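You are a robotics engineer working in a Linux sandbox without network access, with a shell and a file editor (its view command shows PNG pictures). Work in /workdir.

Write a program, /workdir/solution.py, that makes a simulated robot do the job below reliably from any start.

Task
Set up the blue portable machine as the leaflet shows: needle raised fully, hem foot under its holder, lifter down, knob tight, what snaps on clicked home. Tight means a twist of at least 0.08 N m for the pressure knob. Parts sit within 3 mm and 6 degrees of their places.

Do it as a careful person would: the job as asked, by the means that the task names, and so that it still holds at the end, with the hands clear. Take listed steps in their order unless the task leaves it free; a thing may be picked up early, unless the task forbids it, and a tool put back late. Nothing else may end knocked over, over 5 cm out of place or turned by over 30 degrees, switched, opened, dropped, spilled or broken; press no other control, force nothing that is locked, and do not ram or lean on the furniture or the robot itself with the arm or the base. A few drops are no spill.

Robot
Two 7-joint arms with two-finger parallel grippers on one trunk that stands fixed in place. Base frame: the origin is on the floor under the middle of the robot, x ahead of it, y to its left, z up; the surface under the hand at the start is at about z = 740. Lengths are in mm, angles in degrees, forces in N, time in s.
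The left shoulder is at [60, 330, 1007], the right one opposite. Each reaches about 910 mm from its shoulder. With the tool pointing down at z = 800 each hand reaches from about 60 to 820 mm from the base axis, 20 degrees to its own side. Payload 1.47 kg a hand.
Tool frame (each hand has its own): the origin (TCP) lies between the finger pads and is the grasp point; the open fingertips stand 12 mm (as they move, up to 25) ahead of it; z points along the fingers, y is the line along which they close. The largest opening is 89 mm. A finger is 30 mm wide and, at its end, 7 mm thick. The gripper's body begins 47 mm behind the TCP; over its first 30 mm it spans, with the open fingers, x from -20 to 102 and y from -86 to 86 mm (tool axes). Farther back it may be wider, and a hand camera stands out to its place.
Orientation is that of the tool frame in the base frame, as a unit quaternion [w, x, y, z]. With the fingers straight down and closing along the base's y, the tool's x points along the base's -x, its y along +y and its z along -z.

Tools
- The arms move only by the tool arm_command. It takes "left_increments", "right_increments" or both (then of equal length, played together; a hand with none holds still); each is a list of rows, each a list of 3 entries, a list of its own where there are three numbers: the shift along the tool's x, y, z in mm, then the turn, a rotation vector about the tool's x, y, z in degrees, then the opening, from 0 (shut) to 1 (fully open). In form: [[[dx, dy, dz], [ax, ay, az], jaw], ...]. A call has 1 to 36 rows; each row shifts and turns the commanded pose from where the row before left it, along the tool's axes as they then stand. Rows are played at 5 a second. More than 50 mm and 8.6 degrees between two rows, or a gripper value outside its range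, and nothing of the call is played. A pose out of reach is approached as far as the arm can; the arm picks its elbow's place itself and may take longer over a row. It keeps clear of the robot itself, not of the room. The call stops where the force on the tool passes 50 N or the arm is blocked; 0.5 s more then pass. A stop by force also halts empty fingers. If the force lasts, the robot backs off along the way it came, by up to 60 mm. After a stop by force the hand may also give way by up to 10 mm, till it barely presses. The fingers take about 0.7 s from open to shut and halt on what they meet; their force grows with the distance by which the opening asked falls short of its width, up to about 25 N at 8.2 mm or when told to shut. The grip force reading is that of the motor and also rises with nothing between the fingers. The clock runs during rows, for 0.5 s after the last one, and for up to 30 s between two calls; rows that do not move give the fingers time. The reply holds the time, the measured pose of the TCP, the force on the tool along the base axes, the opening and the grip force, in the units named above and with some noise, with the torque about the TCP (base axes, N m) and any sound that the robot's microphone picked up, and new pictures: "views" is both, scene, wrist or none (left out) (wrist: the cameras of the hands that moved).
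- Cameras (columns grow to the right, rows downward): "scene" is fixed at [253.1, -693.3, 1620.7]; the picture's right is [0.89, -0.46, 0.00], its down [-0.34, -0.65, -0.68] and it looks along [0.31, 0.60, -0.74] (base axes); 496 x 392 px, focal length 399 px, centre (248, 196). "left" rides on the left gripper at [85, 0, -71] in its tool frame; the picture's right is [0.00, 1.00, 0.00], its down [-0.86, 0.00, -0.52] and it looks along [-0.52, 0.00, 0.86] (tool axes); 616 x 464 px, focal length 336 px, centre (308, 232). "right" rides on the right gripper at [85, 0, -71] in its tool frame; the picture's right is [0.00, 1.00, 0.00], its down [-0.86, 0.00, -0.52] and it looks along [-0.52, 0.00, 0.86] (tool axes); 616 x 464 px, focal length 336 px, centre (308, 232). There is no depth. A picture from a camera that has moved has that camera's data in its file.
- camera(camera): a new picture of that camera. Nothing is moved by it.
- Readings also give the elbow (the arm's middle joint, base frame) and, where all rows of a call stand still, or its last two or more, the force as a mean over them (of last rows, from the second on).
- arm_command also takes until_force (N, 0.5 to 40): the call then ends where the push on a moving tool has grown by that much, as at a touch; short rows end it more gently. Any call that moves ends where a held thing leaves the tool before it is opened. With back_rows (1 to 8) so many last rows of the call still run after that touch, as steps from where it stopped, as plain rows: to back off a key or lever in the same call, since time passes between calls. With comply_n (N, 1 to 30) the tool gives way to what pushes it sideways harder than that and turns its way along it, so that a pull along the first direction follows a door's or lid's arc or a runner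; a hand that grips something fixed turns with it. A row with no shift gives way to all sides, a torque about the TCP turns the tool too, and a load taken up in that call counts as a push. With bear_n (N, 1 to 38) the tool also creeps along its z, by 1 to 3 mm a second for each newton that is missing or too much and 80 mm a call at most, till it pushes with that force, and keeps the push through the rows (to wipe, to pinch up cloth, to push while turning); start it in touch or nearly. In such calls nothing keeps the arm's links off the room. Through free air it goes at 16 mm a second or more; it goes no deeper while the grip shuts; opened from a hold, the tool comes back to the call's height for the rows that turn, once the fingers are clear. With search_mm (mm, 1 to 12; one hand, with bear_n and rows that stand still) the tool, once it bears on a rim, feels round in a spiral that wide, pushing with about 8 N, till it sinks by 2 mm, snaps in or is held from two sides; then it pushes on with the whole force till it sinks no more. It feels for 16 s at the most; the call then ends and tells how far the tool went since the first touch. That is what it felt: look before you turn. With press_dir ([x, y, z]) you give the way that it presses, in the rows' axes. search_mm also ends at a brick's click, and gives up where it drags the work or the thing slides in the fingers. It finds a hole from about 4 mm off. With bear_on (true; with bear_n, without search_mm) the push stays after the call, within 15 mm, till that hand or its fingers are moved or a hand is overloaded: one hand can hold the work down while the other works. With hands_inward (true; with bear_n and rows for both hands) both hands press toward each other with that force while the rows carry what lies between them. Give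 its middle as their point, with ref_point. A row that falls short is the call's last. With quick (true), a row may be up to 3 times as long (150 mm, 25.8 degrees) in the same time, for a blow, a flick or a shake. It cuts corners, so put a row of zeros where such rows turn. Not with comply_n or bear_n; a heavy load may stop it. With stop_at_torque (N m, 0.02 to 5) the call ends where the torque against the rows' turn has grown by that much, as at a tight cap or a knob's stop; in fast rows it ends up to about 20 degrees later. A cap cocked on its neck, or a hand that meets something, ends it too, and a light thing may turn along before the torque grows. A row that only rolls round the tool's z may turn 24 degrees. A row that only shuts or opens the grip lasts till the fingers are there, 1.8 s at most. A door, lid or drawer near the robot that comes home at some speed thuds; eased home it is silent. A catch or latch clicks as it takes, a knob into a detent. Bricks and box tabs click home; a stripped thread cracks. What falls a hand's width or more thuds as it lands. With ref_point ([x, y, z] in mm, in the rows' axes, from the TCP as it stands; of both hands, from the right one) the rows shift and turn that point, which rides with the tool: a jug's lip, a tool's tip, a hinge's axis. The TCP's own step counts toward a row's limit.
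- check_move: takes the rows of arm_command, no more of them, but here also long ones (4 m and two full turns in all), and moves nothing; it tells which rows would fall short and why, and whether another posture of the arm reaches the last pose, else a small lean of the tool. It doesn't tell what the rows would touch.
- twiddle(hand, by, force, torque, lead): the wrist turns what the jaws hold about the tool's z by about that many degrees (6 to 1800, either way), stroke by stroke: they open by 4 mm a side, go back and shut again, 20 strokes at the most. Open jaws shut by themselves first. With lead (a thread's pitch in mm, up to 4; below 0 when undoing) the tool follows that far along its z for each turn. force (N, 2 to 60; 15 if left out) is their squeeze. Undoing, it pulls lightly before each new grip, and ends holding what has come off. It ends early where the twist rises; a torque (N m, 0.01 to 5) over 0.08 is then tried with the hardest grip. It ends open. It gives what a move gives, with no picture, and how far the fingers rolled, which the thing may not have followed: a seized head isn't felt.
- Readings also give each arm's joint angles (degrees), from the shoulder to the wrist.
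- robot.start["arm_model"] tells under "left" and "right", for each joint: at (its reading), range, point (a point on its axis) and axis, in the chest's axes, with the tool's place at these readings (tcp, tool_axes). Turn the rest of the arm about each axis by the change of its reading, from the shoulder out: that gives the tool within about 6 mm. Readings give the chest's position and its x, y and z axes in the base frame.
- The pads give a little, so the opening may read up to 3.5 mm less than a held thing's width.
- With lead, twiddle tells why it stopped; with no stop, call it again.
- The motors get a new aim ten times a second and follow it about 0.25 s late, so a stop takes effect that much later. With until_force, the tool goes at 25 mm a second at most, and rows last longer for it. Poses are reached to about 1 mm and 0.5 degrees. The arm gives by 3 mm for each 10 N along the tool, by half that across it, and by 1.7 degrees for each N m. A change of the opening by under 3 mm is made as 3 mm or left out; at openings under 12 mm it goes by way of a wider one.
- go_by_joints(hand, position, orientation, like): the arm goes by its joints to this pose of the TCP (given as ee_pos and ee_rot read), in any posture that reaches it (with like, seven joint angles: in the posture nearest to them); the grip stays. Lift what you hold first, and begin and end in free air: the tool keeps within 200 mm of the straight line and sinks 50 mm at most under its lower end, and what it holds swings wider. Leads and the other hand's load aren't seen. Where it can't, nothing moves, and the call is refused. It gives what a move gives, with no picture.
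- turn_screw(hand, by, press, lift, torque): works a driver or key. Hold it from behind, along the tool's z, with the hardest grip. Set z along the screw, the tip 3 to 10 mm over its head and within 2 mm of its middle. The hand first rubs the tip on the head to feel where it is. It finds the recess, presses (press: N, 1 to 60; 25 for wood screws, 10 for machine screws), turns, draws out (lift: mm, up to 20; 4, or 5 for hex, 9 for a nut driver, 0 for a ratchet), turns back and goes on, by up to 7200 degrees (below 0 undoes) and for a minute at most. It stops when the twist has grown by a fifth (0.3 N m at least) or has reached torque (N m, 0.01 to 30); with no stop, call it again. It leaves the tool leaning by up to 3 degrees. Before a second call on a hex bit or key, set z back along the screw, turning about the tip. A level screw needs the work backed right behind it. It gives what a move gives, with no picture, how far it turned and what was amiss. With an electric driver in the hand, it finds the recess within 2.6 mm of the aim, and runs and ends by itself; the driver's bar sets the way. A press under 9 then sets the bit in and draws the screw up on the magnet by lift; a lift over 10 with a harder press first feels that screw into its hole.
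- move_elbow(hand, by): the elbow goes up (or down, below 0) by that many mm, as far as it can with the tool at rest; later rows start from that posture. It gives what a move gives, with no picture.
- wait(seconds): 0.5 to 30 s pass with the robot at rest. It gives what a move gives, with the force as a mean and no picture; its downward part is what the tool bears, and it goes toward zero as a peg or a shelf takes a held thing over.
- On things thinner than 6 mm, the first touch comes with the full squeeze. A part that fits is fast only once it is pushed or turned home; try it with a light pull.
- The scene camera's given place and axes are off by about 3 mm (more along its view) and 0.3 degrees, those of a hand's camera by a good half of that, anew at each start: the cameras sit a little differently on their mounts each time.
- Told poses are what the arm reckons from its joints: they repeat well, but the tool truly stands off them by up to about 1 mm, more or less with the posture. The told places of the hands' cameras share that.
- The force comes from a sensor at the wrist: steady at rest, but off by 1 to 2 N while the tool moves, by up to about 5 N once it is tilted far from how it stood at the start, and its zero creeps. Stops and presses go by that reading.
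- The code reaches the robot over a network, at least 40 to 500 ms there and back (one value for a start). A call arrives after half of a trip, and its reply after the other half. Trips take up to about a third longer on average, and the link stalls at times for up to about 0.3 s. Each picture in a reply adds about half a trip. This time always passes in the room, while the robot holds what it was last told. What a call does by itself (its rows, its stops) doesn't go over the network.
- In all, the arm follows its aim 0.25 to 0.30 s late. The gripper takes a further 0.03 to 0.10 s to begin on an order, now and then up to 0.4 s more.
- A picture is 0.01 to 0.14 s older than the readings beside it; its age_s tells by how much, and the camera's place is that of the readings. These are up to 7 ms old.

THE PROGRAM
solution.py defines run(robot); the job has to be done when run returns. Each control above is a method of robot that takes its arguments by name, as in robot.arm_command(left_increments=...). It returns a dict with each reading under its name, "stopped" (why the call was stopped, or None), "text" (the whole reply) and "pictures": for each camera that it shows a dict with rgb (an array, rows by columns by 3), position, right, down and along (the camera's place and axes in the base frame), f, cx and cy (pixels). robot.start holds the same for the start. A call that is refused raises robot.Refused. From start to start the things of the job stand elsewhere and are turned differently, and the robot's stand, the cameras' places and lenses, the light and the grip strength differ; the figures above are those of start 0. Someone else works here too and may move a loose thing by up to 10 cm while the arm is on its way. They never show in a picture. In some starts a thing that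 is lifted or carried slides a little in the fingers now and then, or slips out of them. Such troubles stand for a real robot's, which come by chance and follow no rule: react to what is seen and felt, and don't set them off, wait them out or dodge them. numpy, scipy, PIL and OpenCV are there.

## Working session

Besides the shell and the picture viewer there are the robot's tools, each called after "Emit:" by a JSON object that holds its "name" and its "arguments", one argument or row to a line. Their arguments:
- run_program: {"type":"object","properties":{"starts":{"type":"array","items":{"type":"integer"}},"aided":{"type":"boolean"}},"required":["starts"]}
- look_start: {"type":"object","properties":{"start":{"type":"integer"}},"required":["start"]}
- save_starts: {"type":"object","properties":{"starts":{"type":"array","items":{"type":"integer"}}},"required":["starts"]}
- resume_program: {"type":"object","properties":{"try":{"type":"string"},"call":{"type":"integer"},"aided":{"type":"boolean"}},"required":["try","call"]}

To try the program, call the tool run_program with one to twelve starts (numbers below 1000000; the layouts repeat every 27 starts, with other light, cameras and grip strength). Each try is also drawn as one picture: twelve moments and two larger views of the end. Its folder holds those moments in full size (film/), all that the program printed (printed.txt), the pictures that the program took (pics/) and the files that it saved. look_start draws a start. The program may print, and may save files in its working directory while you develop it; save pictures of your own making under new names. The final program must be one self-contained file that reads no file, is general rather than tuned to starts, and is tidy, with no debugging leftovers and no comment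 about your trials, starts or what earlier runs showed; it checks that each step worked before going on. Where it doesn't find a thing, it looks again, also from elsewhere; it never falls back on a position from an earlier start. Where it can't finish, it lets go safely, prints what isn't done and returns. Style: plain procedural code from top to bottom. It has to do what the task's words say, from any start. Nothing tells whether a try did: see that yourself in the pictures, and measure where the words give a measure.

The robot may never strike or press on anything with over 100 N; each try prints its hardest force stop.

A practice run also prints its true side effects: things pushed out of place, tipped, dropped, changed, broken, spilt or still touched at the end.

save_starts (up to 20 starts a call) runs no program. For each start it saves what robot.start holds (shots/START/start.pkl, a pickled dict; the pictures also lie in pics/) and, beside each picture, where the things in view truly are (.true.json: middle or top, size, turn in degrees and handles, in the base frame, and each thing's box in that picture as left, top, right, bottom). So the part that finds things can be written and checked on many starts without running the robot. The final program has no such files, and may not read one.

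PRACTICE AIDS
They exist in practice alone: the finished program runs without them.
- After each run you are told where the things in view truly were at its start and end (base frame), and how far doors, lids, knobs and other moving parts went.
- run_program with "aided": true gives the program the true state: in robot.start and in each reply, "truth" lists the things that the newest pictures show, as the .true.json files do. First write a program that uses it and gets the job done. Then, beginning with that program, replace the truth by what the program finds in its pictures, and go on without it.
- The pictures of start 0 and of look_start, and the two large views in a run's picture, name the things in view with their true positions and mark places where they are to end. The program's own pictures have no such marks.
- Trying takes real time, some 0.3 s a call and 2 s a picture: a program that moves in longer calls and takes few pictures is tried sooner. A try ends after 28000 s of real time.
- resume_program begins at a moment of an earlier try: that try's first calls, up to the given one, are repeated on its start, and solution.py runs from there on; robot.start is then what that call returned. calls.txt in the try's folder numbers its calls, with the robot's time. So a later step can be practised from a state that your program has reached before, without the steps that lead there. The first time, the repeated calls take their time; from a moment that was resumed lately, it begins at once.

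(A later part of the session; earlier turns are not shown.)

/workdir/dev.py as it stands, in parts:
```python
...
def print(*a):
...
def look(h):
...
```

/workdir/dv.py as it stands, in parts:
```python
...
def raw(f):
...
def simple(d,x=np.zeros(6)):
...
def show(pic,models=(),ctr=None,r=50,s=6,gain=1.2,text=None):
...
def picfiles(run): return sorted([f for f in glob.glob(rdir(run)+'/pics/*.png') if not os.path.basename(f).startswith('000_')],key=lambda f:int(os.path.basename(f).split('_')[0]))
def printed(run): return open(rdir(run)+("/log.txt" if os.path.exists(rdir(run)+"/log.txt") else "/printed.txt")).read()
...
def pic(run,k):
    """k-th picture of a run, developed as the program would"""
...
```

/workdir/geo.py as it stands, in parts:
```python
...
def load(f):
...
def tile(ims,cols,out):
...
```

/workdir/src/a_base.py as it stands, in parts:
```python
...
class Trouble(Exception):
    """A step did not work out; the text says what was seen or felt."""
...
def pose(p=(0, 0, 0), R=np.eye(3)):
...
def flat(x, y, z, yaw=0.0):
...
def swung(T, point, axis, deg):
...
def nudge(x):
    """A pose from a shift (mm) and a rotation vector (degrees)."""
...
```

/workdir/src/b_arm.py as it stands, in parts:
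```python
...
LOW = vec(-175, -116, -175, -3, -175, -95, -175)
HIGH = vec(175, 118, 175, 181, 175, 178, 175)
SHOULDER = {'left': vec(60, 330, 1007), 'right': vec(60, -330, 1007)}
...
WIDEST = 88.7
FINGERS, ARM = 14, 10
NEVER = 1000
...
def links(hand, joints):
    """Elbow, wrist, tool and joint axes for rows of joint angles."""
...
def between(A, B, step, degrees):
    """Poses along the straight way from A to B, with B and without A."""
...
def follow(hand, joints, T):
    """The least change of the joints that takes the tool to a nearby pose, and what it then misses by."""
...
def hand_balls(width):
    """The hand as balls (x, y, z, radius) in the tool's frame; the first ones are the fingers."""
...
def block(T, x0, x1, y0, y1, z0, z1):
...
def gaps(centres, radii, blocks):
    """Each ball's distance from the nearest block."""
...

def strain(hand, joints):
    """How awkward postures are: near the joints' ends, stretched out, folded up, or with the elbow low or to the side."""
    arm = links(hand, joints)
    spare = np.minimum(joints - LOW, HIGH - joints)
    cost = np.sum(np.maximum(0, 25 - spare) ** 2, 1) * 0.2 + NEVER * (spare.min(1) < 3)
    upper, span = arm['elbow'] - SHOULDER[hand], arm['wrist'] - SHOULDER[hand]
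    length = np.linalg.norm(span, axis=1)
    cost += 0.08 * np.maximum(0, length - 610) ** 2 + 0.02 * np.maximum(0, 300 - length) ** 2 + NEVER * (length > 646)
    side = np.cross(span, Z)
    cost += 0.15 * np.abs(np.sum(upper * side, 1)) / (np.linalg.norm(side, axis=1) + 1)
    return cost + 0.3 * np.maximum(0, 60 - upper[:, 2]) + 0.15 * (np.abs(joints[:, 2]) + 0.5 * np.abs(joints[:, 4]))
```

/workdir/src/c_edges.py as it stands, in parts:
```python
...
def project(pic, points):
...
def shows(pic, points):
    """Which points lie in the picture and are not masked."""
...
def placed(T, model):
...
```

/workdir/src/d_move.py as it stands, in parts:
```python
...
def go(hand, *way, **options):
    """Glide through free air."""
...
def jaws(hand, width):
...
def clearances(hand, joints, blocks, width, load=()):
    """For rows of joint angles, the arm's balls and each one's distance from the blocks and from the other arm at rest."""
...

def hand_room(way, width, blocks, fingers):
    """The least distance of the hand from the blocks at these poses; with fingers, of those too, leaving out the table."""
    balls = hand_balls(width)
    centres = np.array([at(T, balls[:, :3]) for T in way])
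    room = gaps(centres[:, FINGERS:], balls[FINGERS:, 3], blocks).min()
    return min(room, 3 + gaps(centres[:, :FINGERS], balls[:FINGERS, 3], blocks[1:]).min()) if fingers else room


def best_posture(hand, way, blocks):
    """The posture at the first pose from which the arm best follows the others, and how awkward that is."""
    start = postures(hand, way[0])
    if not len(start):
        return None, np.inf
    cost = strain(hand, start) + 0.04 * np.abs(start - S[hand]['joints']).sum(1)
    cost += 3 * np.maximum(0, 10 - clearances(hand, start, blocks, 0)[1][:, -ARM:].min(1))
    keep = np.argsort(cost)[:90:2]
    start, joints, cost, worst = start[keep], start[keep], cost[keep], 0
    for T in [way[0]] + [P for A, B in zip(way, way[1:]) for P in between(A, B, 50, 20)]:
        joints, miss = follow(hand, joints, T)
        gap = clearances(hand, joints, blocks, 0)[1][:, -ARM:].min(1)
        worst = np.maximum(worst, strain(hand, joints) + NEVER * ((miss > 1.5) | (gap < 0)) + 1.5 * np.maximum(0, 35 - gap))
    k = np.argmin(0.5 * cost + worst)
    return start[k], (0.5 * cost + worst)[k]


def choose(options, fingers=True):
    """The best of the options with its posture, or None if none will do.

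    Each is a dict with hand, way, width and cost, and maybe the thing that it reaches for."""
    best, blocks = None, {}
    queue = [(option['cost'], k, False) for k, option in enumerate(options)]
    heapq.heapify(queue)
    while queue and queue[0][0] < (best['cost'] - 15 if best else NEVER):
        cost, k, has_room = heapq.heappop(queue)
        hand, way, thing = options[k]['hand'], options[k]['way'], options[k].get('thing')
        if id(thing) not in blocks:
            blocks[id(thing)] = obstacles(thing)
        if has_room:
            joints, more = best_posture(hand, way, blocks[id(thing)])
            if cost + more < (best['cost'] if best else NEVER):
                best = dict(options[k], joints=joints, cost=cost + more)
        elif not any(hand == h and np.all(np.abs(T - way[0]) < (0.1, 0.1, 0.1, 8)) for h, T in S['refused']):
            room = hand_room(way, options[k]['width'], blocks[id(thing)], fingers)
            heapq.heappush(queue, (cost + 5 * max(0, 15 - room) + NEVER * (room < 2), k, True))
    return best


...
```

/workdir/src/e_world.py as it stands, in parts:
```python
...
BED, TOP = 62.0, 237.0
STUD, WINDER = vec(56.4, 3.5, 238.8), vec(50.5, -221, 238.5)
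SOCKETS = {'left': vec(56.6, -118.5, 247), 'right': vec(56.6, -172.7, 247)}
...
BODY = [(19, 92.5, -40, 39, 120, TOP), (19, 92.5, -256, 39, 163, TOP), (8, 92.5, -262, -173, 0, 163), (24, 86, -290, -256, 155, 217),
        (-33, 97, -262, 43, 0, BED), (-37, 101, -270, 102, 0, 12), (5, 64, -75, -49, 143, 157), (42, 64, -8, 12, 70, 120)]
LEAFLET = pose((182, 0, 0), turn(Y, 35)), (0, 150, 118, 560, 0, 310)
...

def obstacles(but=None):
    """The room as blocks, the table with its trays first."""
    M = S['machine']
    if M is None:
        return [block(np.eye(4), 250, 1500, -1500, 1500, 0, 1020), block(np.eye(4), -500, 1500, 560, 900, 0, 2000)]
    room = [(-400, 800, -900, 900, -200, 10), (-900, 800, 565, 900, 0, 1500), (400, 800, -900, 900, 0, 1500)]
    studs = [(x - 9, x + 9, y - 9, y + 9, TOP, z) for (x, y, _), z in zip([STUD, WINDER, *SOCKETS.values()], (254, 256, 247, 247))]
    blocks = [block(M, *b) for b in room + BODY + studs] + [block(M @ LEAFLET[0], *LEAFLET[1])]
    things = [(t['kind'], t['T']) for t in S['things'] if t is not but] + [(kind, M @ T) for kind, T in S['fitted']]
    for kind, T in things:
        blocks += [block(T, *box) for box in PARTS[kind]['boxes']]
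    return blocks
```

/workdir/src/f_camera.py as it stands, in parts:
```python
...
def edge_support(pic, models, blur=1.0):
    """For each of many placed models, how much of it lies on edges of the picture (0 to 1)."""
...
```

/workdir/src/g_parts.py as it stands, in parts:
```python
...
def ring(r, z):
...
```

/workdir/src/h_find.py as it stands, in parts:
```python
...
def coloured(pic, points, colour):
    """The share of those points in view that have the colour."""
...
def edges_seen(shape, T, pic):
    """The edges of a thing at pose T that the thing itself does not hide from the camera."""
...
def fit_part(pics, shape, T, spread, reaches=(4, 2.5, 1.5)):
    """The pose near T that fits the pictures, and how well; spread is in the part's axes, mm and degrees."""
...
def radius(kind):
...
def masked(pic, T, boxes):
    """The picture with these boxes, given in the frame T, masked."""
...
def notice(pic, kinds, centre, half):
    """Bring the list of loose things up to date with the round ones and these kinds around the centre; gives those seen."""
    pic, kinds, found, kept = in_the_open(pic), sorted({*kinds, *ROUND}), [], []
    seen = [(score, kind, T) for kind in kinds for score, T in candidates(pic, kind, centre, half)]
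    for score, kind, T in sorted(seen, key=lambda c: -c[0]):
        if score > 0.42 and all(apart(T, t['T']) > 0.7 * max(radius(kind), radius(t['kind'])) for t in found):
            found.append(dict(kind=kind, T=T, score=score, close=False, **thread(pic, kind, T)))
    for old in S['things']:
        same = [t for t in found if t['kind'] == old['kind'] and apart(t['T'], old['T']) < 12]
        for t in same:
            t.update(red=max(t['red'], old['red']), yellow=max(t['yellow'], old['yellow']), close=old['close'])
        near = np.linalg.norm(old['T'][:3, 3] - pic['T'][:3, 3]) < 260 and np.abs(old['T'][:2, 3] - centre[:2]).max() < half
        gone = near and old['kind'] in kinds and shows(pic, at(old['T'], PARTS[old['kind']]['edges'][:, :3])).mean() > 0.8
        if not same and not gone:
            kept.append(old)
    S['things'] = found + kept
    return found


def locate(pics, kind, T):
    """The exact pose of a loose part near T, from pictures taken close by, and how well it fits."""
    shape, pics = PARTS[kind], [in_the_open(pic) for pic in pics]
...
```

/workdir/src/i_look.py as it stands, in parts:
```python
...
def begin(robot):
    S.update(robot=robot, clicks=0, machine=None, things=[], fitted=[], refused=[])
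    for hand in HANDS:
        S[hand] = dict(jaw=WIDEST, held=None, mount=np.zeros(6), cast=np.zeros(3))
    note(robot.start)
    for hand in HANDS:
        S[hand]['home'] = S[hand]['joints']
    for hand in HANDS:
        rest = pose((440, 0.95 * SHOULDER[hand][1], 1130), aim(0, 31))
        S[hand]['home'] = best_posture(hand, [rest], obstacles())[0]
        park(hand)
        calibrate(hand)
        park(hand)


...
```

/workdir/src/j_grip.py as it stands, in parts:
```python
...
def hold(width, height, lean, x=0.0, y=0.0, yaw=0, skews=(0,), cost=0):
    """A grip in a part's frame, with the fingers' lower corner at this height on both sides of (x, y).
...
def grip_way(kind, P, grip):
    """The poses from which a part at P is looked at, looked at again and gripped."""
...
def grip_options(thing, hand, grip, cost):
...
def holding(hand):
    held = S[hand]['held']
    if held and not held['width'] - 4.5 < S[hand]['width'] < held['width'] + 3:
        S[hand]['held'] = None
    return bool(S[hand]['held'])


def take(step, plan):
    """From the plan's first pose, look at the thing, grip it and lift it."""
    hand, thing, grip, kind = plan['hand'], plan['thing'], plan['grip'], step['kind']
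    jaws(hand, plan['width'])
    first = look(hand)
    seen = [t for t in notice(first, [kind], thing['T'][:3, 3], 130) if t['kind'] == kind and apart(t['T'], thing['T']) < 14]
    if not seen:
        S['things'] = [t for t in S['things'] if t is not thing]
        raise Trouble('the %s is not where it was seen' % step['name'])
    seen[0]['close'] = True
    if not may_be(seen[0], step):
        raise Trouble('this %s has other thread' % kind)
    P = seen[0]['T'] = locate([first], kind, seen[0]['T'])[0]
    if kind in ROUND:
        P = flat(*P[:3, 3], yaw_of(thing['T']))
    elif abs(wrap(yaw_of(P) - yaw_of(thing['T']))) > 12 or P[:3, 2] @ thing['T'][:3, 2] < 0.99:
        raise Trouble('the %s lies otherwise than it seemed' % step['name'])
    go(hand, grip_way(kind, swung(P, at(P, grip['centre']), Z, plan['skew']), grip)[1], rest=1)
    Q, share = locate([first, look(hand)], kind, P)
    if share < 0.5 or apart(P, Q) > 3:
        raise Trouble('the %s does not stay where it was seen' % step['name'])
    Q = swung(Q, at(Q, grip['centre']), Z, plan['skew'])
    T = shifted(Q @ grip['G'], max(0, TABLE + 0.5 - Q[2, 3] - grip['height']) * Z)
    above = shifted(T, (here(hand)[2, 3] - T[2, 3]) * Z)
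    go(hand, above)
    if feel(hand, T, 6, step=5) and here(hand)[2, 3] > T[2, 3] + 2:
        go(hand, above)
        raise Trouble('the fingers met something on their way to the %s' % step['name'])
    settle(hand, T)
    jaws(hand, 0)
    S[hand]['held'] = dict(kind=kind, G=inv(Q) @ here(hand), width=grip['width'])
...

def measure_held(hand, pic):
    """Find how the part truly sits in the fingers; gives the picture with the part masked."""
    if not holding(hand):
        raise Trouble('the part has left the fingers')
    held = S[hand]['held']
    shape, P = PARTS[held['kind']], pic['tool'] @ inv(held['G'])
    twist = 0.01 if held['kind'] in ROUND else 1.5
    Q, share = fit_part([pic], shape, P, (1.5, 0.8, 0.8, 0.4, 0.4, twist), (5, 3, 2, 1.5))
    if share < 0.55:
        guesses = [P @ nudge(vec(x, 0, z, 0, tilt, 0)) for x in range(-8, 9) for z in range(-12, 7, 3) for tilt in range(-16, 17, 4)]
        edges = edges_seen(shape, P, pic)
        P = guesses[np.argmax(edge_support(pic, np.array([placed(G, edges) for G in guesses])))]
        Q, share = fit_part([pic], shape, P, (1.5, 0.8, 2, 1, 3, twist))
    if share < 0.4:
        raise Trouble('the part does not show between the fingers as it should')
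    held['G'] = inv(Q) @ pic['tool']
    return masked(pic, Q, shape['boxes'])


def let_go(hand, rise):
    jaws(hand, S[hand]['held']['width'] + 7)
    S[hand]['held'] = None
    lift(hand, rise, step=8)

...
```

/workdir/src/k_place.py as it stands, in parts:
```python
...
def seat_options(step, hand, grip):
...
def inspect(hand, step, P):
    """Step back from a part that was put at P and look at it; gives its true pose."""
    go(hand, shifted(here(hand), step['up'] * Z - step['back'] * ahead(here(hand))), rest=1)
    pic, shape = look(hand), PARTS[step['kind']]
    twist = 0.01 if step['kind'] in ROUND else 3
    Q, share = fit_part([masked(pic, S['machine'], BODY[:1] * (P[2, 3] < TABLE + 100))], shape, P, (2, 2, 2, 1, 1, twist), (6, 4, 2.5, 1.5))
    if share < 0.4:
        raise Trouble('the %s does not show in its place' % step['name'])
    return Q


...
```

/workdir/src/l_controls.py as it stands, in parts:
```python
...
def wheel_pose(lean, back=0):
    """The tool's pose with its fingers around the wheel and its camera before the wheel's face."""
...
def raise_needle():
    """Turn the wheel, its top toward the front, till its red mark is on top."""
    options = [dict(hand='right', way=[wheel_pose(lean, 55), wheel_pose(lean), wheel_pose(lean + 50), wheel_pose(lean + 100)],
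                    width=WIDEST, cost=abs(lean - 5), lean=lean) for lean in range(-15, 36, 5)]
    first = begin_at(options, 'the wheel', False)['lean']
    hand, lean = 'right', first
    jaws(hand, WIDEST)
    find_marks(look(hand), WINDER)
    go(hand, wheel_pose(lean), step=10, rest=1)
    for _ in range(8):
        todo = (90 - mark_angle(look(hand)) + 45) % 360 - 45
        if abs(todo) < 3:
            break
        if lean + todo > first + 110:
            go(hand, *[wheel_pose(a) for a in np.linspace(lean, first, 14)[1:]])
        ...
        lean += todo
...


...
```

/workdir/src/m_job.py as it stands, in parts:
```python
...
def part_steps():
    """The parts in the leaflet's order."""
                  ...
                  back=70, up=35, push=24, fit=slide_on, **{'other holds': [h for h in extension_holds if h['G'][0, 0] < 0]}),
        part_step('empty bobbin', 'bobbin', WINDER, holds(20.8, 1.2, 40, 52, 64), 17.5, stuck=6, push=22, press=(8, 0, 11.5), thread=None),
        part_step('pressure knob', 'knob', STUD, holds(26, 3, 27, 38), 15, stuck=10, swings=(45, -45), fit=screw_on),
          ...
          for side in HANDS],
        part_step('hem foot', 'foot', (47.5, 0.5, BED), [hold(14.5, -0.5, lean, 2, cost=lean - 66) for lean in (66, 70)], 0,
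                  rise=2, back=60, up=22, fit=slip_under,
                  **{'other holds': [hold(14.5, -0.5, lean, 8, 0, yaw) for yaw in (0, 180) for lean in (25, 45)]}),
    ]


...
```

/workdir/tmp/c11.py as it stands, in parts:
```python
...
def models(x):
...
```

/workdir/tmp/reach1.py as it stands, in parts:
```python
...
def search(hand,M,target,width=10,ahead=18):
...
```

```bash
cd /workdir && cat > tmp/t.py <<'E'
import sys; sys.path.insert(0,'/workdir')
from dv import *
M=flat(643,35,740,0)
print(open('runs/005_start0/printed.txt').read()[:300])
ims=[]
for k in (25,26,27,28):
    p=simple(raw(picfiles('5.0')[k]))
    foot=placed(M@flat(47.5,.5,62),PARTS['foot']['edges'])
    ims.append(show(p,[placed(M,PLATE_EDGES[:70]),foot],ctr=project(p,at(M,(50,0,80))),r=70,s=5,gain=1.5))
for run,k in (('14.7',6),('14.15',8)):
    p=pic(run,k); 
    ims.append(show(p,[],ctr=vec(308,290) if k==6 else vec(308,250),r=58.4,s=6,gain=1.3))
ims=[cv2.resize(i,(640,640)) for i in ims]
tile(ims,3,'tmp/m.png')
E
python3 tmp/t.py
```

```text
right [ 400. -330. 1150.] [ 400.  -330.1 1150.3] ang 0.24 [  0. -41.   0. 129.   0.  73. -90.] [-0.4  0.1  0.2 -0.2  0.3  0.2 -0.2] dq 70.0 dt 2.2 None
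right [ 400. -330. 1150.] [ 399.8 -330.  1150.5] ang 0.25 [  0. -50.   0. 139.   0.  61.   0.] [-0.1 -0.1  0.   0.   0.1 -0.1  0.1] dq 90.0 dt 2.7 N
```

View /workdir/tmp/m.png

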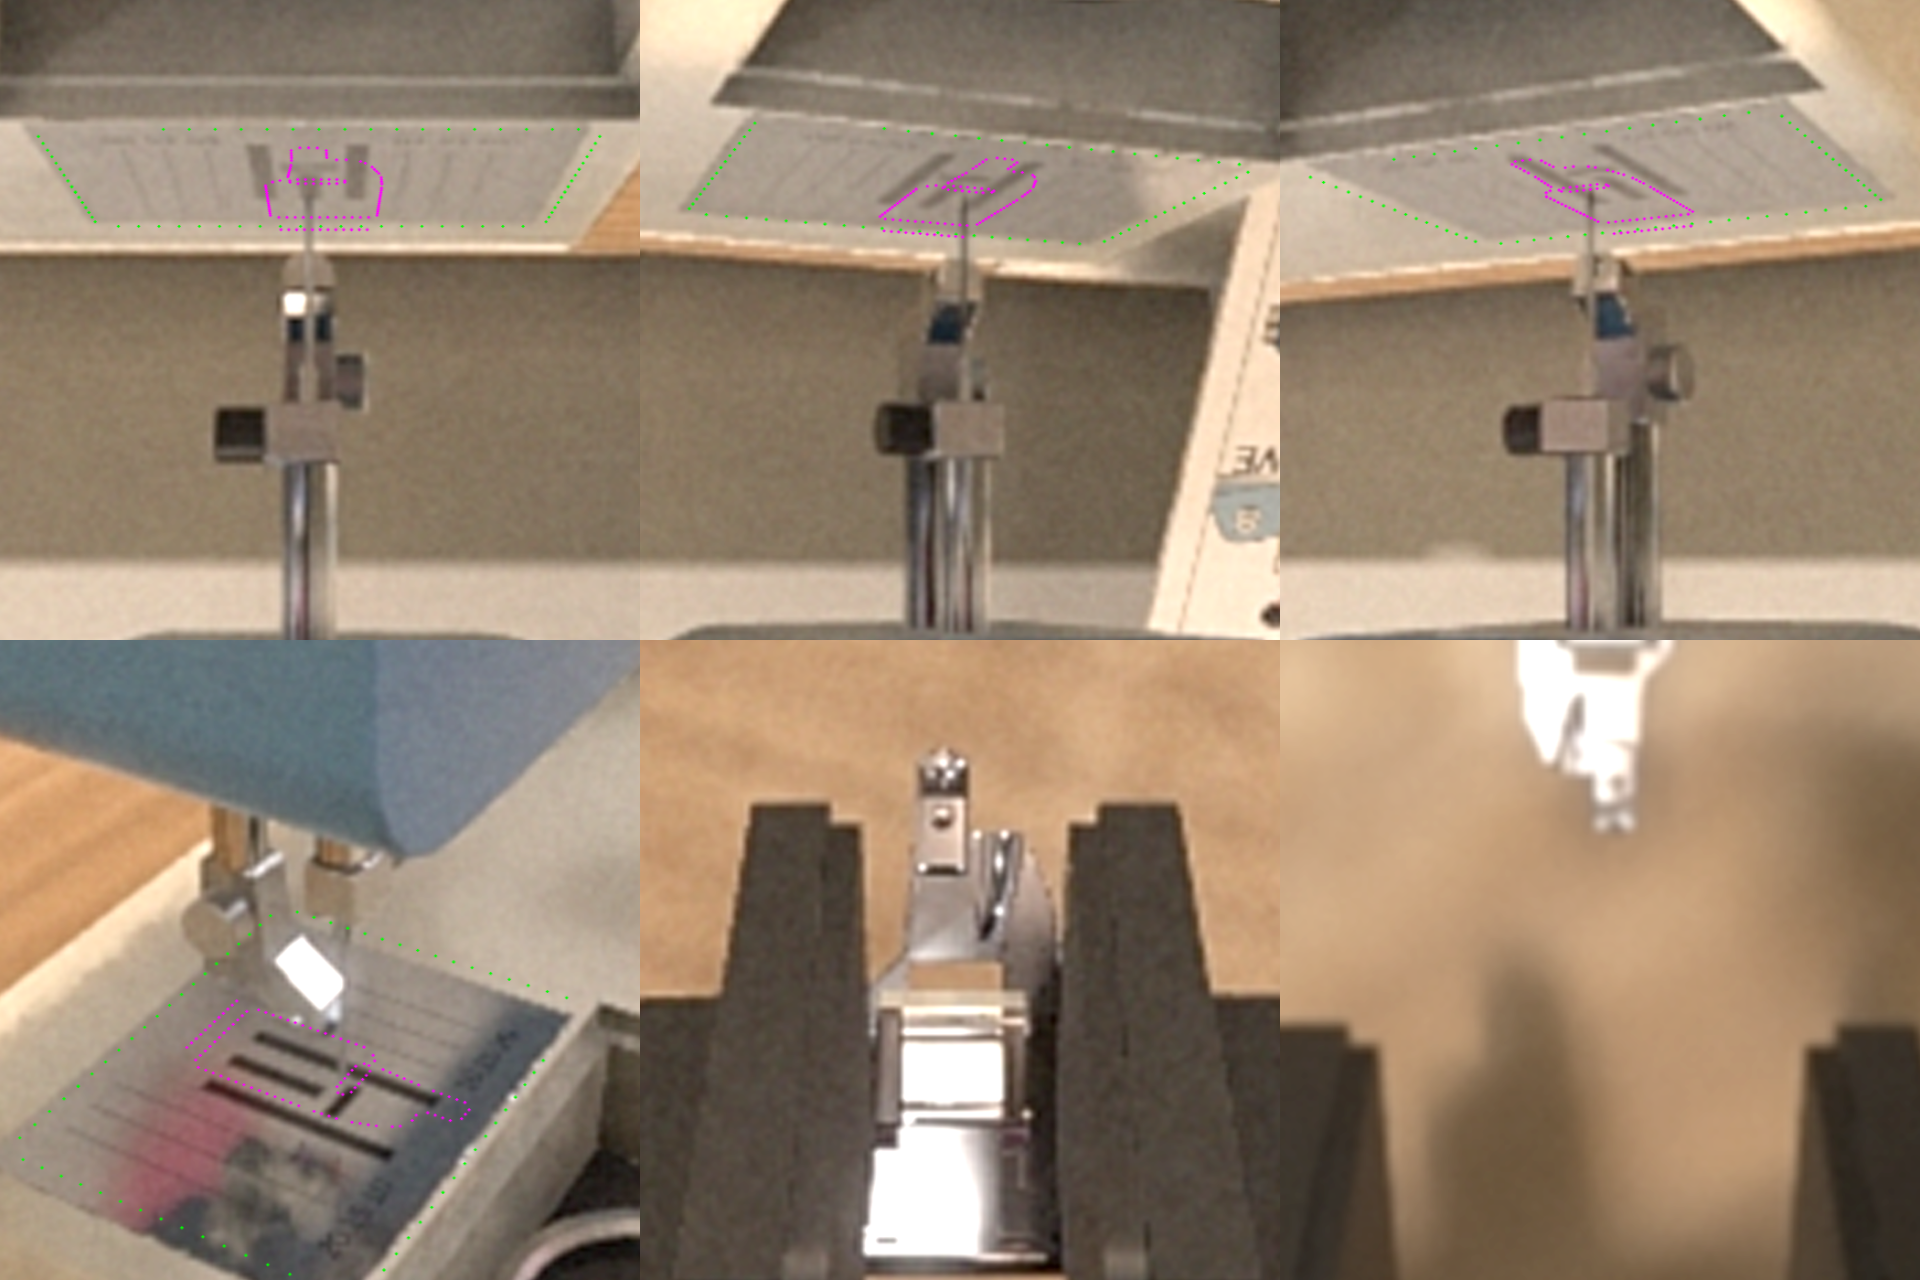

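```bash
cd /workdir && grep -n -B1 -A1 'held moved\|picture' runs/014_start13/log.txt | cut -c1-200 | sed -n 14,50p; cat > tmp/t.py <<'E'
import sys; sys.path.insert(0,'/workdir')
from dv import *
ims=[]
for k in (4,5,6):
    p=pic('14.13',k); ims.append(show(p,[],r=None,s=1))
p=pic('14.13',6); ims.append(show(p,[],ctr=vec(308,300),r=77,s=4)[:464+152][76:540])
tile(ims,2,'tmp/m.png')
E
python3 tmp/t.py
```

```text
22:  #14 P3 picture right w 88.8
23-notice 3.0s post(731,-296,748|0 0.96) post(720,-248,748|0 0.96) reel(662,-262,746|0 0.83 red) reel(677,-324,746|0 0.82 yellow) cap(616,-338,748|0 0.80) felt(557,-352,753|0 0.74) felt(542,-289,751|0
--
28-  #17 t38 r [ 668.  -317.8  877.7] F [-0.5 -0.2  0.1] tz 0.00 w 18.3  
29:  #18 P4 picture right w 18.3
30-notice 0.6s post(721,-248,748|0 0.98) post(732,-296,747|0 0.97) cap(619,-337,748|0 0.67) reel(664,-261,745|0 0.56 red) reel(678,-324,744|0 0.54 yellow)
--
33-  #20 t42 r [ 726.8 -298.   861.3] F [-0.2 -0.2  0.2] tz 0.01 w 18.3  
34:  #21 P5 picture right w 18.3
35-locate post [ 733.2 -296.4  747.    -0.    -0.    -0. ] 0.84 
--
48-  #33 t65 r [ 650.4  -57.6 1050.4] F [-0.2  0.2 -0.2] tz 0.00 w 5.1  
49:  #34 P6 picture right w 5.1
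50:held moved [ 4.3 -0.   6.5  0.  16.5 -0. ] 0.42
51-marks [-0.2  0.7  0.2  0. ] 0.97 M [642.8  84.8 740.2] -0.04
--
53-  #36 t70 r [ 681.4  -43.1 1030.7] F [-0.3  0.1  0.1] tz 0.00 w 5.1  
54:  #37 P7 picture right w 5.1
55:held moved [ 0.  0. -0. -0.  0.  0.] 0.24
56-lowered to the part does not show between the fingers as it should
--
60-  #39 t73 r [ 637.8  -63.  1039.6] F [-0.3  0.2 -0.2] tz 0.02 w 5.1  
61:  #40 P8 picture right w 5.1
62:held moved [-1.3 -0.  -0.3  0.  -0.  -0. ] 0.42
63-marks [ 0.3  0.1  0.1 -0.1] 0.95 M [643.2  85.  740.1] -0.09
--
65-  #42 t77 r [ 682.9  -42.4 1031.6] F [-0.2 -0.4 -0.1] tz 0.01 w 5.1  
66:  #43 P9 picture right w 5.1
67:held moved [ 0.  0. -0.  0.  0.  0.] 0.21
68-lowered to the part does not show between the fingers as it should
--
72-  #45 t80 r [ 639.5  -62.3 1039.9] F [-0.1  0.  -0.4] tz 0.02 w 5.1  
73:  #46 P10 picture right w 5.1
74:held moved [ 0.  0. -0.  0.  0.  0.] 0.32
75-!! Trying again: the part does not show between the fingers as it should
--
78-  #48 t83 r [ 639.5  -62.3 1040. ] F [-0.3 -0.1 -0.3] tz 0.02 w 5.1  
```

View /workdir/tmp/m.png

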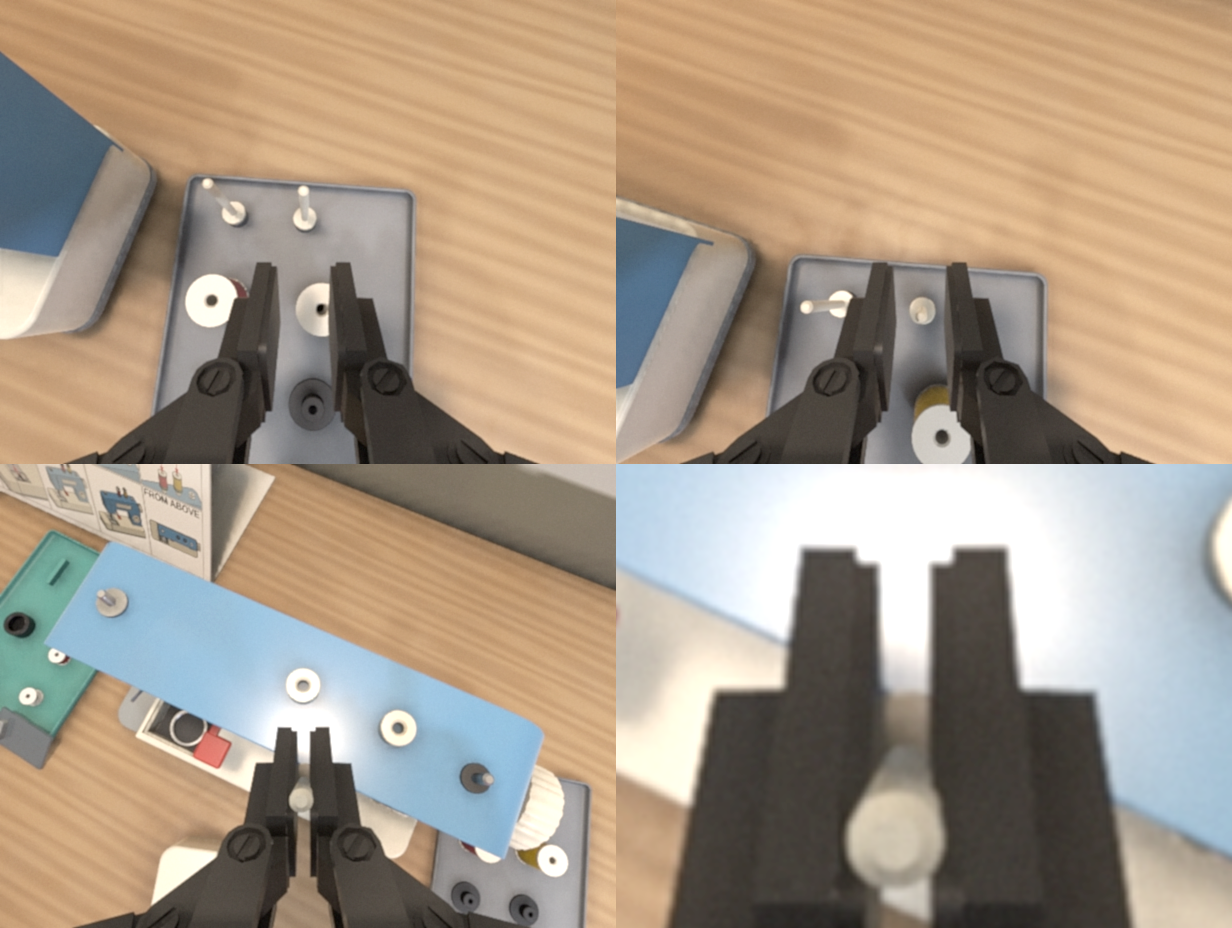

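```bash
cd /workdir && cat > tmp/ed.py <<'E'
import re,sys
def sub(f,a,b,n=1):
    p='/workdir/src/'+f if not f.startswith('/') else f; s=open(p).read()
    assert s.count(a)>=1,(f,a)
    assert n!=1 or s.count(a)==1,(f,a,s.count(a))
    open(p,'w').write(s.replace(a,b))
def func(f,name,new):
    """replace a whole top-level function"""
    p='/workdir/src/'+f; s=open(p).read()
    m=re.search(r'^def %s\(.*?(?=^\S|\Z)'%name,s,re.S|re.M)
    assert m,(f,name)
    tail=re.search(r'\n*\Z',m.group(0)).group(0)
    open(p,'w').write(s[:m.start()]+(new.strip('\n')+tail if new.strip() else '')+s[m.end():])
E
cat > tmp/t.py <<'E'
import sys; sys.path.insert(0,'/workdir/tmp')
from ed import *
func('b_arm.py','strain','''
def strain(hand, joints):
    """How awkward postures are: near the joints' ends, stretched out, folded up, with a straight wrist, or with the elbow low or aside."""
    arm = links(hand, joints)
    spare = np.minimum(joints - LOW, HIGH - joints)
    cost = np.sum(np.maximum(0, 25 - spare) ** 2, 1) * 0.2 + NEVER * (spare.min(1) < 3) + 0.15 * np.maximum(0, 20 - np.abs(joints[:, 5])) ** 2
    upper, span = arm['elbow'] - SHOULDER[hand], arm['wrist'] - SHOULDER[hand]
    length = np.linalg.norm(span, axis=1)
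    cost += 0.08 * np.maximum(0, length - 610) ** 2 + 0.02 * np.maximum(0, 300 - length) ** 2 + NEVER * ((length > 646) | (length < 205))
    side = np.cross(span, Z)
    cost += 0.15 * np.abs(np.sum(upper * side, 1)) / (np.linalg.norm(side, axis=1) + 1)
    return cost + 0.3 * np.maximum(0, 60 - upper[:, 2]) + 0.15 * (np.abs(joints[:, 2]) + 0.5 * np.abs(joints[:, 4]))
''')
func('e_world.py','obstacles','''
def obstacles(but=None):
    """The room as blocks; the table and the trays come first."""
    M = S['machine']
    if M is None:
        return [block(np.eye(4), 250, 1500, -1500, 1500, 0, 1020), block(np.eye(4), -500, 1500, 560, 900, 0, 2000)]
    blocks = [block(M, -900, 800, -900, 900, -200, 0)] + [block(pose(p), -70, 70, -70, 70, 0, 10) for p in S['trays']]
    room = [(-900, 800, 565, 900, 0, 1500), (400, 800, -900, 900, 0, 1500)]
    studs = [(x - 9, x + 9, y - 9, y + 9, TOP, z) for (x, y, _), z in zip([STUD, WINDER, *SOCKETS.values()], (254, 256, 247, 247))]
    blocks += [block(M, *b) for b in room + BODY + studs] + [block(M @ LEAFLET[0], *LEAFLET[1])]
    things = [(t['kind'], t['T']) for t in S['things'] if t is not but] + [(kind, M @ T) for kind, T in S['fitted']]
    for kind, T in things:
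        blocks += [block(T, *box) for box in PARTS[kind]['boxes']]
    return blocks
''')
func('d_move.py','hand_room','''
def hand_room(way, width, blocks, fingers):
    """The least distance of the hand from the blocks at these poses; with fingers, of those too, leaving out table and trays."""
    balls = hand_balls(width)
    centres = np.array([at(T, balls[:, :3]) for T in way])
    room = gaps(centres[:, FINGERS:], balls[FINGERS:, 3], blocks).min()
    return min(room, 3 + gaps(centres[:, :FINGERS], balls[:FINGERS, 3], blocks[1 + len(S['trays']):]).min()) if fingers else room
''')
sub('d_move.py','''            room = hand_room(way, options[k]['width'], blocks[id(thing)], fingers)
''','''            room = hand_room(way, options[k]['width'], blocks[id(thing)], fingers)
            room = min(room, hand_room(way[:1], WIDEST, blocks[id(thing)], True)) if thing else room
''')
sub('d_move.py','''    cost = strain(hand, start) + 0.04 * np.abs(start - S[hand]['joints']).sum(1)
''','''    cost = strain(hand, start) + 0.04 * np.abs(start - S[hand]['joints']).sum(1)
    cost += 0.15 * max(0, -way[-1][1, 3] * np.sign(SHOULDER[hand][1]))
''')
sub('i_look.py',"things=[], fitted=[]","things=[], trays=[], fitted=[]")
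sub('h_find.py','''    S['things'] = found + kept
''','''    S['things'] = found + kept
    for t in found:
        spot = vec(*t['T'][:2, 3], TABLE)
        if coloured(pic, spot + ring(radius(t['kind']) + 8, 0)[:, :3], 'wood') < 0.3 and all(np.linalg.norm(spot - p) > 30 for p in S['trays']):
            S['trays'].append(spot)
''')
sub('k_place.py',"BODY[:1] * (P[2, 3] < TABLE + 100)","BODY[:int(P[2, 3] < TABLE + 100)]")
# held parts
func('j_grip.py','measure_held','''
def measure_held(hand, pic):
    """Find how the part truly sits in the fingers; gives the picture with the part masked."""
    if not holding(hand):
        raise Trouble('the part has left the fingers')
    held = S[hand]['held']
    shape, P = PARTS[held['kind']], pic['tool'] @ inv(held['G'])
    edges = np.vstack([ring(2.9, 73), arc(13 * Z, 7.9, 90)]) if held['kind'] == 'post' else shape['edges']
    x, y, _ = at(inv(held['G']), edges[:, :3]).T
    shape = dict(shape, edges=edges[shows(pic, at(P, edges[:, :3])) | (x > 17) | (np.abs(y) < S[hand]['width'] / 2 - 0.7)])
    bare, twist = dict(pic, hidden=0 * pic['hidden']), 0.01 if held['kind'] in ROUND else 1.5
    Q, share = fit_part([bare], shape, P, (1.5, 0.8, 0.8, 0.4, 0.4, twist), (5, 3, 2, 1.5))
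    if share < 0.5:
        guesses = [P @ nudge(vec(x, 0, z, 0, tilt, 0)) for x in range(-8, 9) for z in range(-12, 7, 3) for tilt in range(-16, 17, 4)]
        edges = edges_seen(shape, P, bare)
        P = guesses[np.argmax(edge_support(bare, np.array([placed(G, edges) for G in guesses])))]
        wide = fit_part([bare], shape, P, (1.5, 0.8, 2, 1, 3, twist))
        Q, share = wide if wide[1] > max(0.55, share + 0.2) else (Q, share)
    if share < 0.3:
        raise Trouble('the part does not show between the fingers as it should')
    held['G'] = inv(Q) @ pic['tool']
    return masked(pic, Q, shape['boxes'])
''')
sub('j_grip.py','''    jaws(hand, plan['width'])
    first = look(hand)
''','''    jaws(hand, WIDEST)
    first = look(hand)
''')
sub('j_grip.py','''    go(hand, grip_way(kind, swung(P''','''    S[hand]['jaw'] = plan['width']
    go(hand, grip_way(kind, swung(P''')
sub('j_grip.py',"rest=1)\n    Q, share = locate","rest=2)\n    Q, share = locate")
sub('j_grip.py',"max(0, TABLE + 0.5 - Q[2, 3] - grip['height'])","max(0, TABLE + 1.3 - Q[2, 3] - grip['height'])")
sub('j_grip.py',"< held['width'] + 3:","< held['width'] + 4:")
sub('m_job.py',"[hold(14.5, -0.5, lean, 2, cost=lean - 66) for lean in (66, 70)]","[hold(11, 1.3, lean, 3, cost=2 * (lean - 66)) for lean in (66, 70)]")
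sub('m_job.py',"[hold(14.5, -0.5, lean, 8, 0, yaw) for yaw in (0, 180) for lean in (25, 45)]","[hold(11, 1.3, lean, 5, 0, yaw) for yaw in (0, 180) for lean in (25, 45)]")
sub('m_job.py',"stuck=6, push=22","stuck=6, push=28")
E
python3 tmp/t.py && cat > tmp/t.py <<'E'
import sys; sys.path.insert(0,'/workdir')
from dv import *
S.update(pickle.load(open('runs/014_start13/'+sorted(os.listdir('runs/014_start13'))[-1],'rb')));S['trays']=[]
G=hold(6,14,42)['G']
ims=[]
for k in (6,7,8,9):
    p=pic('14.13',k)
    S['right'].update(held=dict(kind='post',G=G.copy(),width=6),width=5.1)
    import dv
    of=dv.fit_edges
    def fe(pics,models,*a,**kw):
        x,s=of(pics,models,*a,**kw); print('  ',x,s); ims.append(show(pics[0],models(x),ctr=vec(308,325),r=35,s=6)); return x,s
    dv.fit_edges=fe
    measure_held('right',p); dv.fit_edges=of
tile(ims,4,'tmp/m.png')
E
grep 'begin_at the left spool' runs/014_start13/log.txt; python3 tmp/t.py
```

```text
begin_at the left spool post 0.1s ('right', 'cost 39', 'head 17 lean 41', [3.0, 19.0, 2.0, 119.0, 84.0, 8.0, -94.0])
   [ 0.69  0.01 -0.   -0.    0.01 -0.  ] 0.5
   [ 0.66 -0.02 -0.    0.    0.01 -0.  ] 0.5
   [ 0.39 -0.1  -0.    0.01  0.01 -0.  ] 0.5
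   [ 0.27 -0.07 -0.    0.    0.   -0.  ] 0.3333333333333333
   [-0.41  0.04  0.04  0.14  1.07 -0.  ] 0.5
```

View /workdir/tmp/m.png

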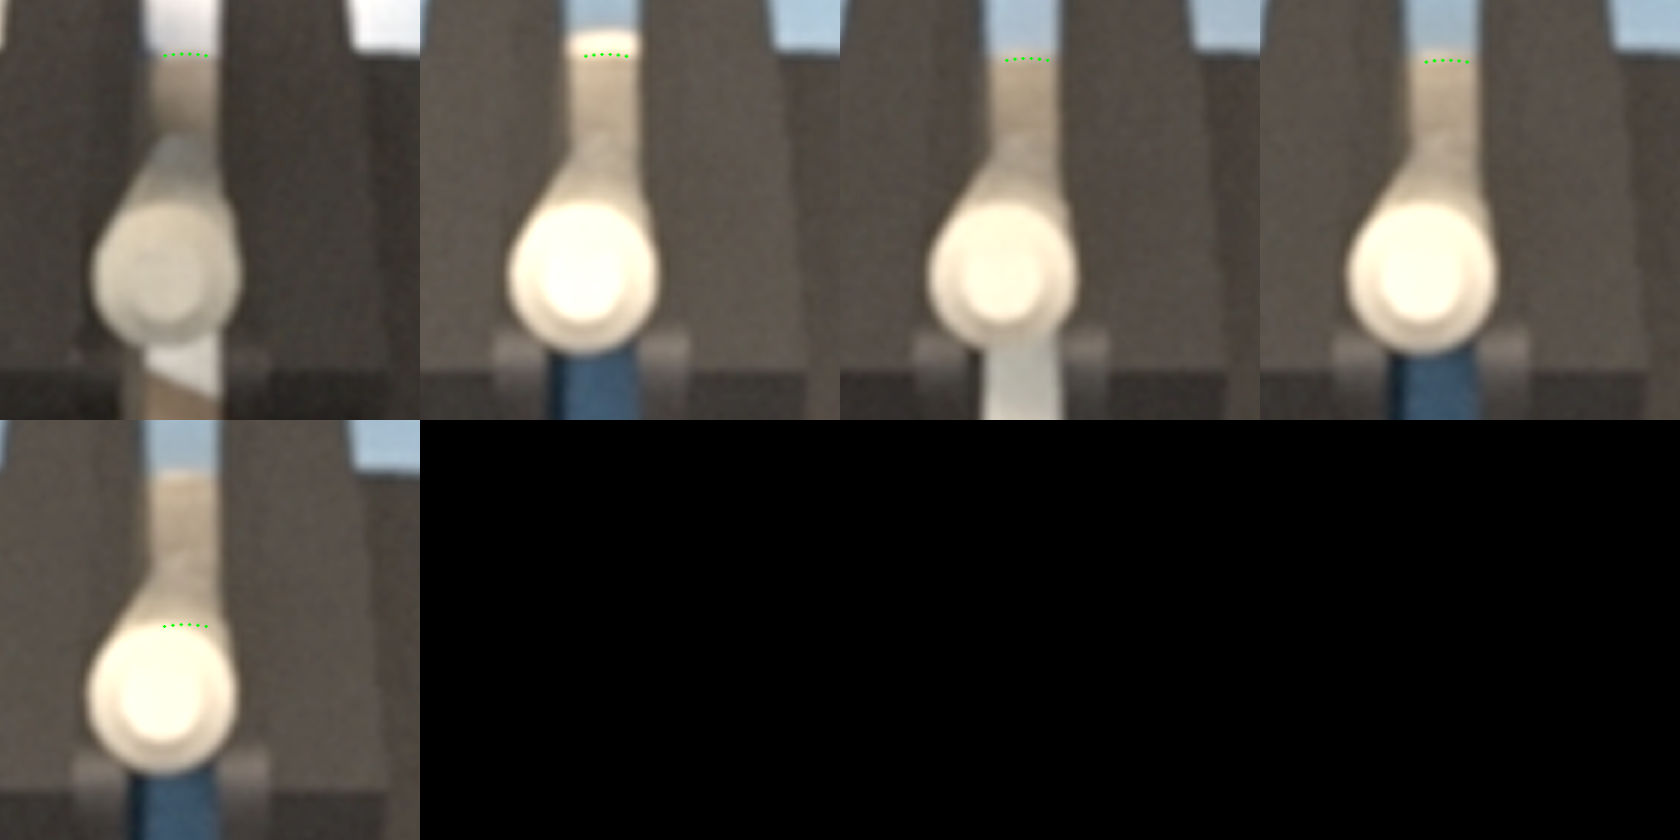

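```bash
cd /workdir && sed -i 's/ring(2.9, 73)/ring(2.85, 74)/' src/j_grip.py && python3 tmp/t.py && cat > tmp/t2.py <<'E'
import sys; sys.path.insert(0,'/workdir')
from dv import *
for run in ('014_start7/state_0016.pkl','014_start15/state_0016.pkl','014_start13/'+sorted(os.listdir('runs/014_start13'))[-1]):
    S.update(pickle.load(open('runs/'+run,'rb')));S['trays']=[vec(*t['T'][:2,3],740) for t in S['things'] if t['T'][2,3]>742.5]
    blocks=obstacles()
    print(run,S['machine'][:3,3])
    for stroke in (55,100):
      for lean in range(-15,56,10):
        way=[wheel_pose(lean, 55), wheel_pose(lean), wheel_pose(lean + stroke)]
        q,c=best_posture('right',way,blocks)
        print(stroke,lean,'%.0f'%hand_room(way,WIDEST,blocks,False),q if q is None else q.round(),'%.0f'%c)
    step=part_steps()[-1]
    th=[t for t in S['things'] if t['kind']=='foot']
    for hand in HANDS:
        for g in step['holds']:
            p=choose(seat_options(step,hand,g),False); print('seat',hand,p and (p['cost'],p['joints'].round()))
            if th: p=choose(grip_options(th[0],hand,g,0)); print('  pick',p and (p['cost'],p['joints'].round()))
E
python3 tmp/t2.py
```

```text
   [ 0.69  0.04 -0.13 -0.01  0.13  0.  ] 0.5416666666666666
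   [ 0.65  0.16 -0.26 -0.07  0.18  0.  ] 0.625
   [ 0.38  0.17 -0.26 -0.08  0.35  0.  ] 0.5833333333333334
   [ 0.92  0.21 -0.21 -0.07 -0.02  0.  ] 0.5
014_start7/state_0016.pkl [592.33  37.02 740.  ]
55 -15 12 [  6.  53.   2.  32.   0. 110.  98.] 1670
55 -5 13 [ 49.  60. -88.  66.  60. 104.  70.] 85
55 5 13 [  62.   68. -102.   86.   70.   99.   62.] 110
55 15 9 [  74.   68. -105.  101.   74.   86.   58.] 122
55 25 6 [-26.  39.  65.  81. 127. -63. -46.] 1061
55 35 5 [ 10.  -3.  -1. 132. -18.  17. 114.] 1028
55 45 5 [ -6.   7.  29. 117. 124. -23. -22.] 1073
55 55 5 [  71.   -6.  -66.  132. -125.    9. -146.] 1102
100 -15 5 [  6.  53.   2.  32.   0. 110.  98.] 1670
100 -5 5 [ 7. 30.  1. 71.  0. 84. 98.] 1091
100 5 5 [11. 18. -3. 91.  0. 66. 98.] 1046
100 15 -4 [  23.   47.  -37.   49. -153.  -75.  -94.] 1133
100 25 -14 [-26.  39.  65.  81. 127. -63. -46.] 1064
100 35 -48 [  51.   21.  -52.   96. -158.  -36.  -98.] 1177
100 45 -77 [  5.   7.  17. 116. 129. -22. -26.] 1078
100 55 -100 [  71.   -6.  -66.  132. -125.    9. -146.] 1272
seat left None
  pick (np.float64(436.48135702290244), array([ 60., -34., -85., 162., 145.,  29., 162.]))
seat left (np.float64(47.83900987558897), array([ 54.,  44.,  -3., 123.,  56., -61., -10.]))
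  pick None
seat right None
  pick None
seat right (np.float64(55.472538664143514), array([ 62.,  51.,  -5., 106.,  70., -57., -22.]))
  pick None
014_start15/state_0016.pkl [592.02 185.68 740.  ]
55 -15 12 None inf
55 -5 13 [ 35.  45. -30.  51.  22.  93. 102.] 1082
55 5 13 [-119.  -39.  122.   76.   33.   77.   94.] 1081
55 15 9 [ 76.  33. -67.  94.  31.  59.  94.] 1070
55 25 6 [  92.   68. -100.  104.   73.   70.   74.] 164
55 35 5 [ 13.  30.  30.  82. 133. -50. -30.] 1037
55 45 5 [ 24.  20.  19. 102. 117. -38.  -6.] 1021
55 55 5 [  99.   39.  -90.  120. -102.  -15. -130.] 1060
100 -15 5 None inf
100 -5 5 [ 46.  53. -61.  49.  45. 100.  94.] 1090
100 5 5 [-119.  -39.  122.   76.   33.   77.   94.] 1159
100 15 2 [ 81.  45. -80.  93.  46.  66.  86.] 1105
100 25 -14 [  55.   59.  -81.   59. -119.  -74.  -94.] 1137
100 35 -49 [  72.   49.  -80.   83. -127.  -52.  -98.] 1193
100 45 -77 [  87.   50.  -90.  102. -116.  -39. -110.] 1242
100 55 -100 [  99.   39.  -90.  120. -102.  -15. -130.] 1284
seat left None
  pick None
seat left (np.float64(98.88302691652108), array([ 38.,  38.,  -8., 145.,  30., -70.,   6.]))
  pick None
seat right None
  pick None
seat right (np.float64(82.58454384187189), array([  42.,   48.,   22.,   90., -109.,   64.,  130.]))
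  pick None
014_start13/state_0014.pkl [643.17  84.13 740.  ]
55 -15 12 None inf
55 -5 13 [ 10.  54.   4.  30.  -2. 101. 102.] 1678
55 5 13 [ -5.  34.  26.  71. -16.  74. 110.] 1041
55 15 9 [ 42.  24. -36.  91.  14.  55.  94.] 1032
55 25 6 [-103.  -71.   78.  101.   80.   75.   62.] 217
55 35 5 [ 70.  15. -58. 119.  10.  19.  98.] 1029
55 45 5 [-10.  23.  43. 103. 111. -35. -14.] 1043
55 55 5 [ 80.  21. -69. 137.  -5. -18. 118.] 1175
100 -15 5 None inf
100 -5 5 [ 10.  54.   4.  30.  -2. 101. 102.] 1678
100 5 5 [ 13.  31.  -1.  71.  -1.  73. 102.] 1046
100 15 2 [ 42.  24. -36.  91.  14.  55.  94.] 1277
100 25 -18 [  32.   51.  -52.   49. -140.  -68.  -94.] 1146
100 35 -48 [ 86.  35. -80. 116.  51.  29.  70.] 1087
100 45 -77 [  5.  20.  24. 101. 123. -30. -22.] 1088
100 55 -100 [ -16.    8.   26.  122. -113.   11. -154.] 2711
seat left None
  pick (np.float64(105.75609726209322), array([-22.,  42.,   0., 157., -28., -82., -10.]))
seat left (np.float64(67.17914744794561), array([  20.,   24.,   12.,  126., -136.,   48.,  154.]))
  pick (np.float64(142.33676234976105), array([-91.,  32.,  65., 156., 150.,  46., 158.]))
seat right None
  pick None
seat right (np.float64(63.16053267390427), array([  52.,   39.,   -7.,  101., -110.,   45.,  142.]))
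  pick None
```

```bash
cd /workdir && cat > tmp/t2.py <<'E'
import sys; sys.path.insert(0,'/workdir')
from dv import *
S.update(pickle.load(open('runs/014_start7/state_0016.pkl','rb')));S['trays']=[]
blocks=obstacles();hand='right'
way=[wheel_pose(5, 55), wheel_pose(5), wheel_pose(55), wheel_pose(105)]
q=vec(11.13, 17.95, -3.37, 90.8 ,  0.36, 66.33, 98.)[None]
for T in [way[0]] + [P for A, B in zip(way, way[1:]) for P in between(A, B, 50, 20)]:
    q,miss=follow(hand,q,T); c,g=clearances(hand,q,blocks,0)
    print(q.round(),miss,strain(hand,q),g[0,-ARM:].round())
E
python3 tmp/t2.py; grep -n -A45 'def wheel\|wheel' x3.py | head -80
```

```text
[[11. 18. -3. 91.  0. 66. 98.]] [0.] [1.07] [123. 162. 196. 204. 236. 274. 323. 371. 422. 415.]
[[11. 19. -3. 94.  0. 62. 98.]] [0.] [1.11] [ 97. 135. 170. 178. 214. 253. 305. 356. 410. 415.]
[[11. 21. -3. 96.  1. 58. 98.]] [0.] [1.16] [ 72. 109. 143. 153. 192. 233. 287. 340. 395. 413.]
[[ 13.  11.  -5. 116.  -5.  31. 102.]] [0.42] [1.61] [ 72. 109. 143. 154. 200. 249. 311. 368. 427. 415.]
[[ 18.   8. -13. 130. -28.   5. 124.]] [3.04] [39.79] [ 69. 109. 145. 161. 206. 254. 315. 371. 430. 415.]
[[ 79.  21. -73. 143. -14. -27. 122.]] [126.25] [26.09] [ 94. 135. 171. 184. 217. 256. 309. 360. 379. 378.]
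[[ 67.  43. -61. 143.  -1. -54. 129.]] [4.88] [34.18] [ 86. 125. 160. 124. 151. 187. 235. 280. 291. 310.]
[[ 63.  61. -54. 138.  20. -73. 133.]] [0.82] [41.61] [ 86. 102.  96.  66.  77. 104. 147. 186. 224. 267.]
[[ 58.  75. -48. 126.  39. -84. 134.]] [0.98] [88.44] [ 70.  46.  26.   8.  13.  26.  66. 103. 140. 187.]
14:    o = vec(*t['balance wheel']['centre']) - (55, -275, 186) if 'balance wheel' in t else vec(*t['foot lifter']['centre']) - (18, -62, 150)
15-    print('machine', o.tolist())
16-    M = S['machine'] = flat(*o)
17-    see(h, at(M, (130, -60, 0)), 470, 40, (0, -20))
18-    see(h, at(M, (-190, -20, 0)), 340)
19-    see(h, at(M, (-40, 270, 0)), 340)
20-    f = t['rolled hem foot']
21-    see(h, f['centre'], 150, 31, (f['yaw'] + 90,))
22-    see(h, f['centre'], 150, 55, (f['yaw'] + 90,))
23-    for name in ('hook cover', 'bed extension'):
24-        if name not in t: print('missing', name); continue
25-        c = vec(*t[name]['centre'])
26-        print(name, t[name])
27-        if name == 'bed extension' and c[1] < -100:
28-            reach(h, rest_pose(h)); h = 'right'
29-        far = c[0] > o[0] + 120
30-        see(h, c, 400 if far else 190, 31, (0, -20, 20))
31-        see(h, c, 400 if far else 190, 48, (0, -20, 20))
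32-    if h == 'left': reach(h, rest_pose(h))
33-    see('right', at(M, (0, -390, 0)), 360)
34-    see('right', at(M, (120, -260, 0)), 460, 40)
35-    print('\n' * 2000)
```

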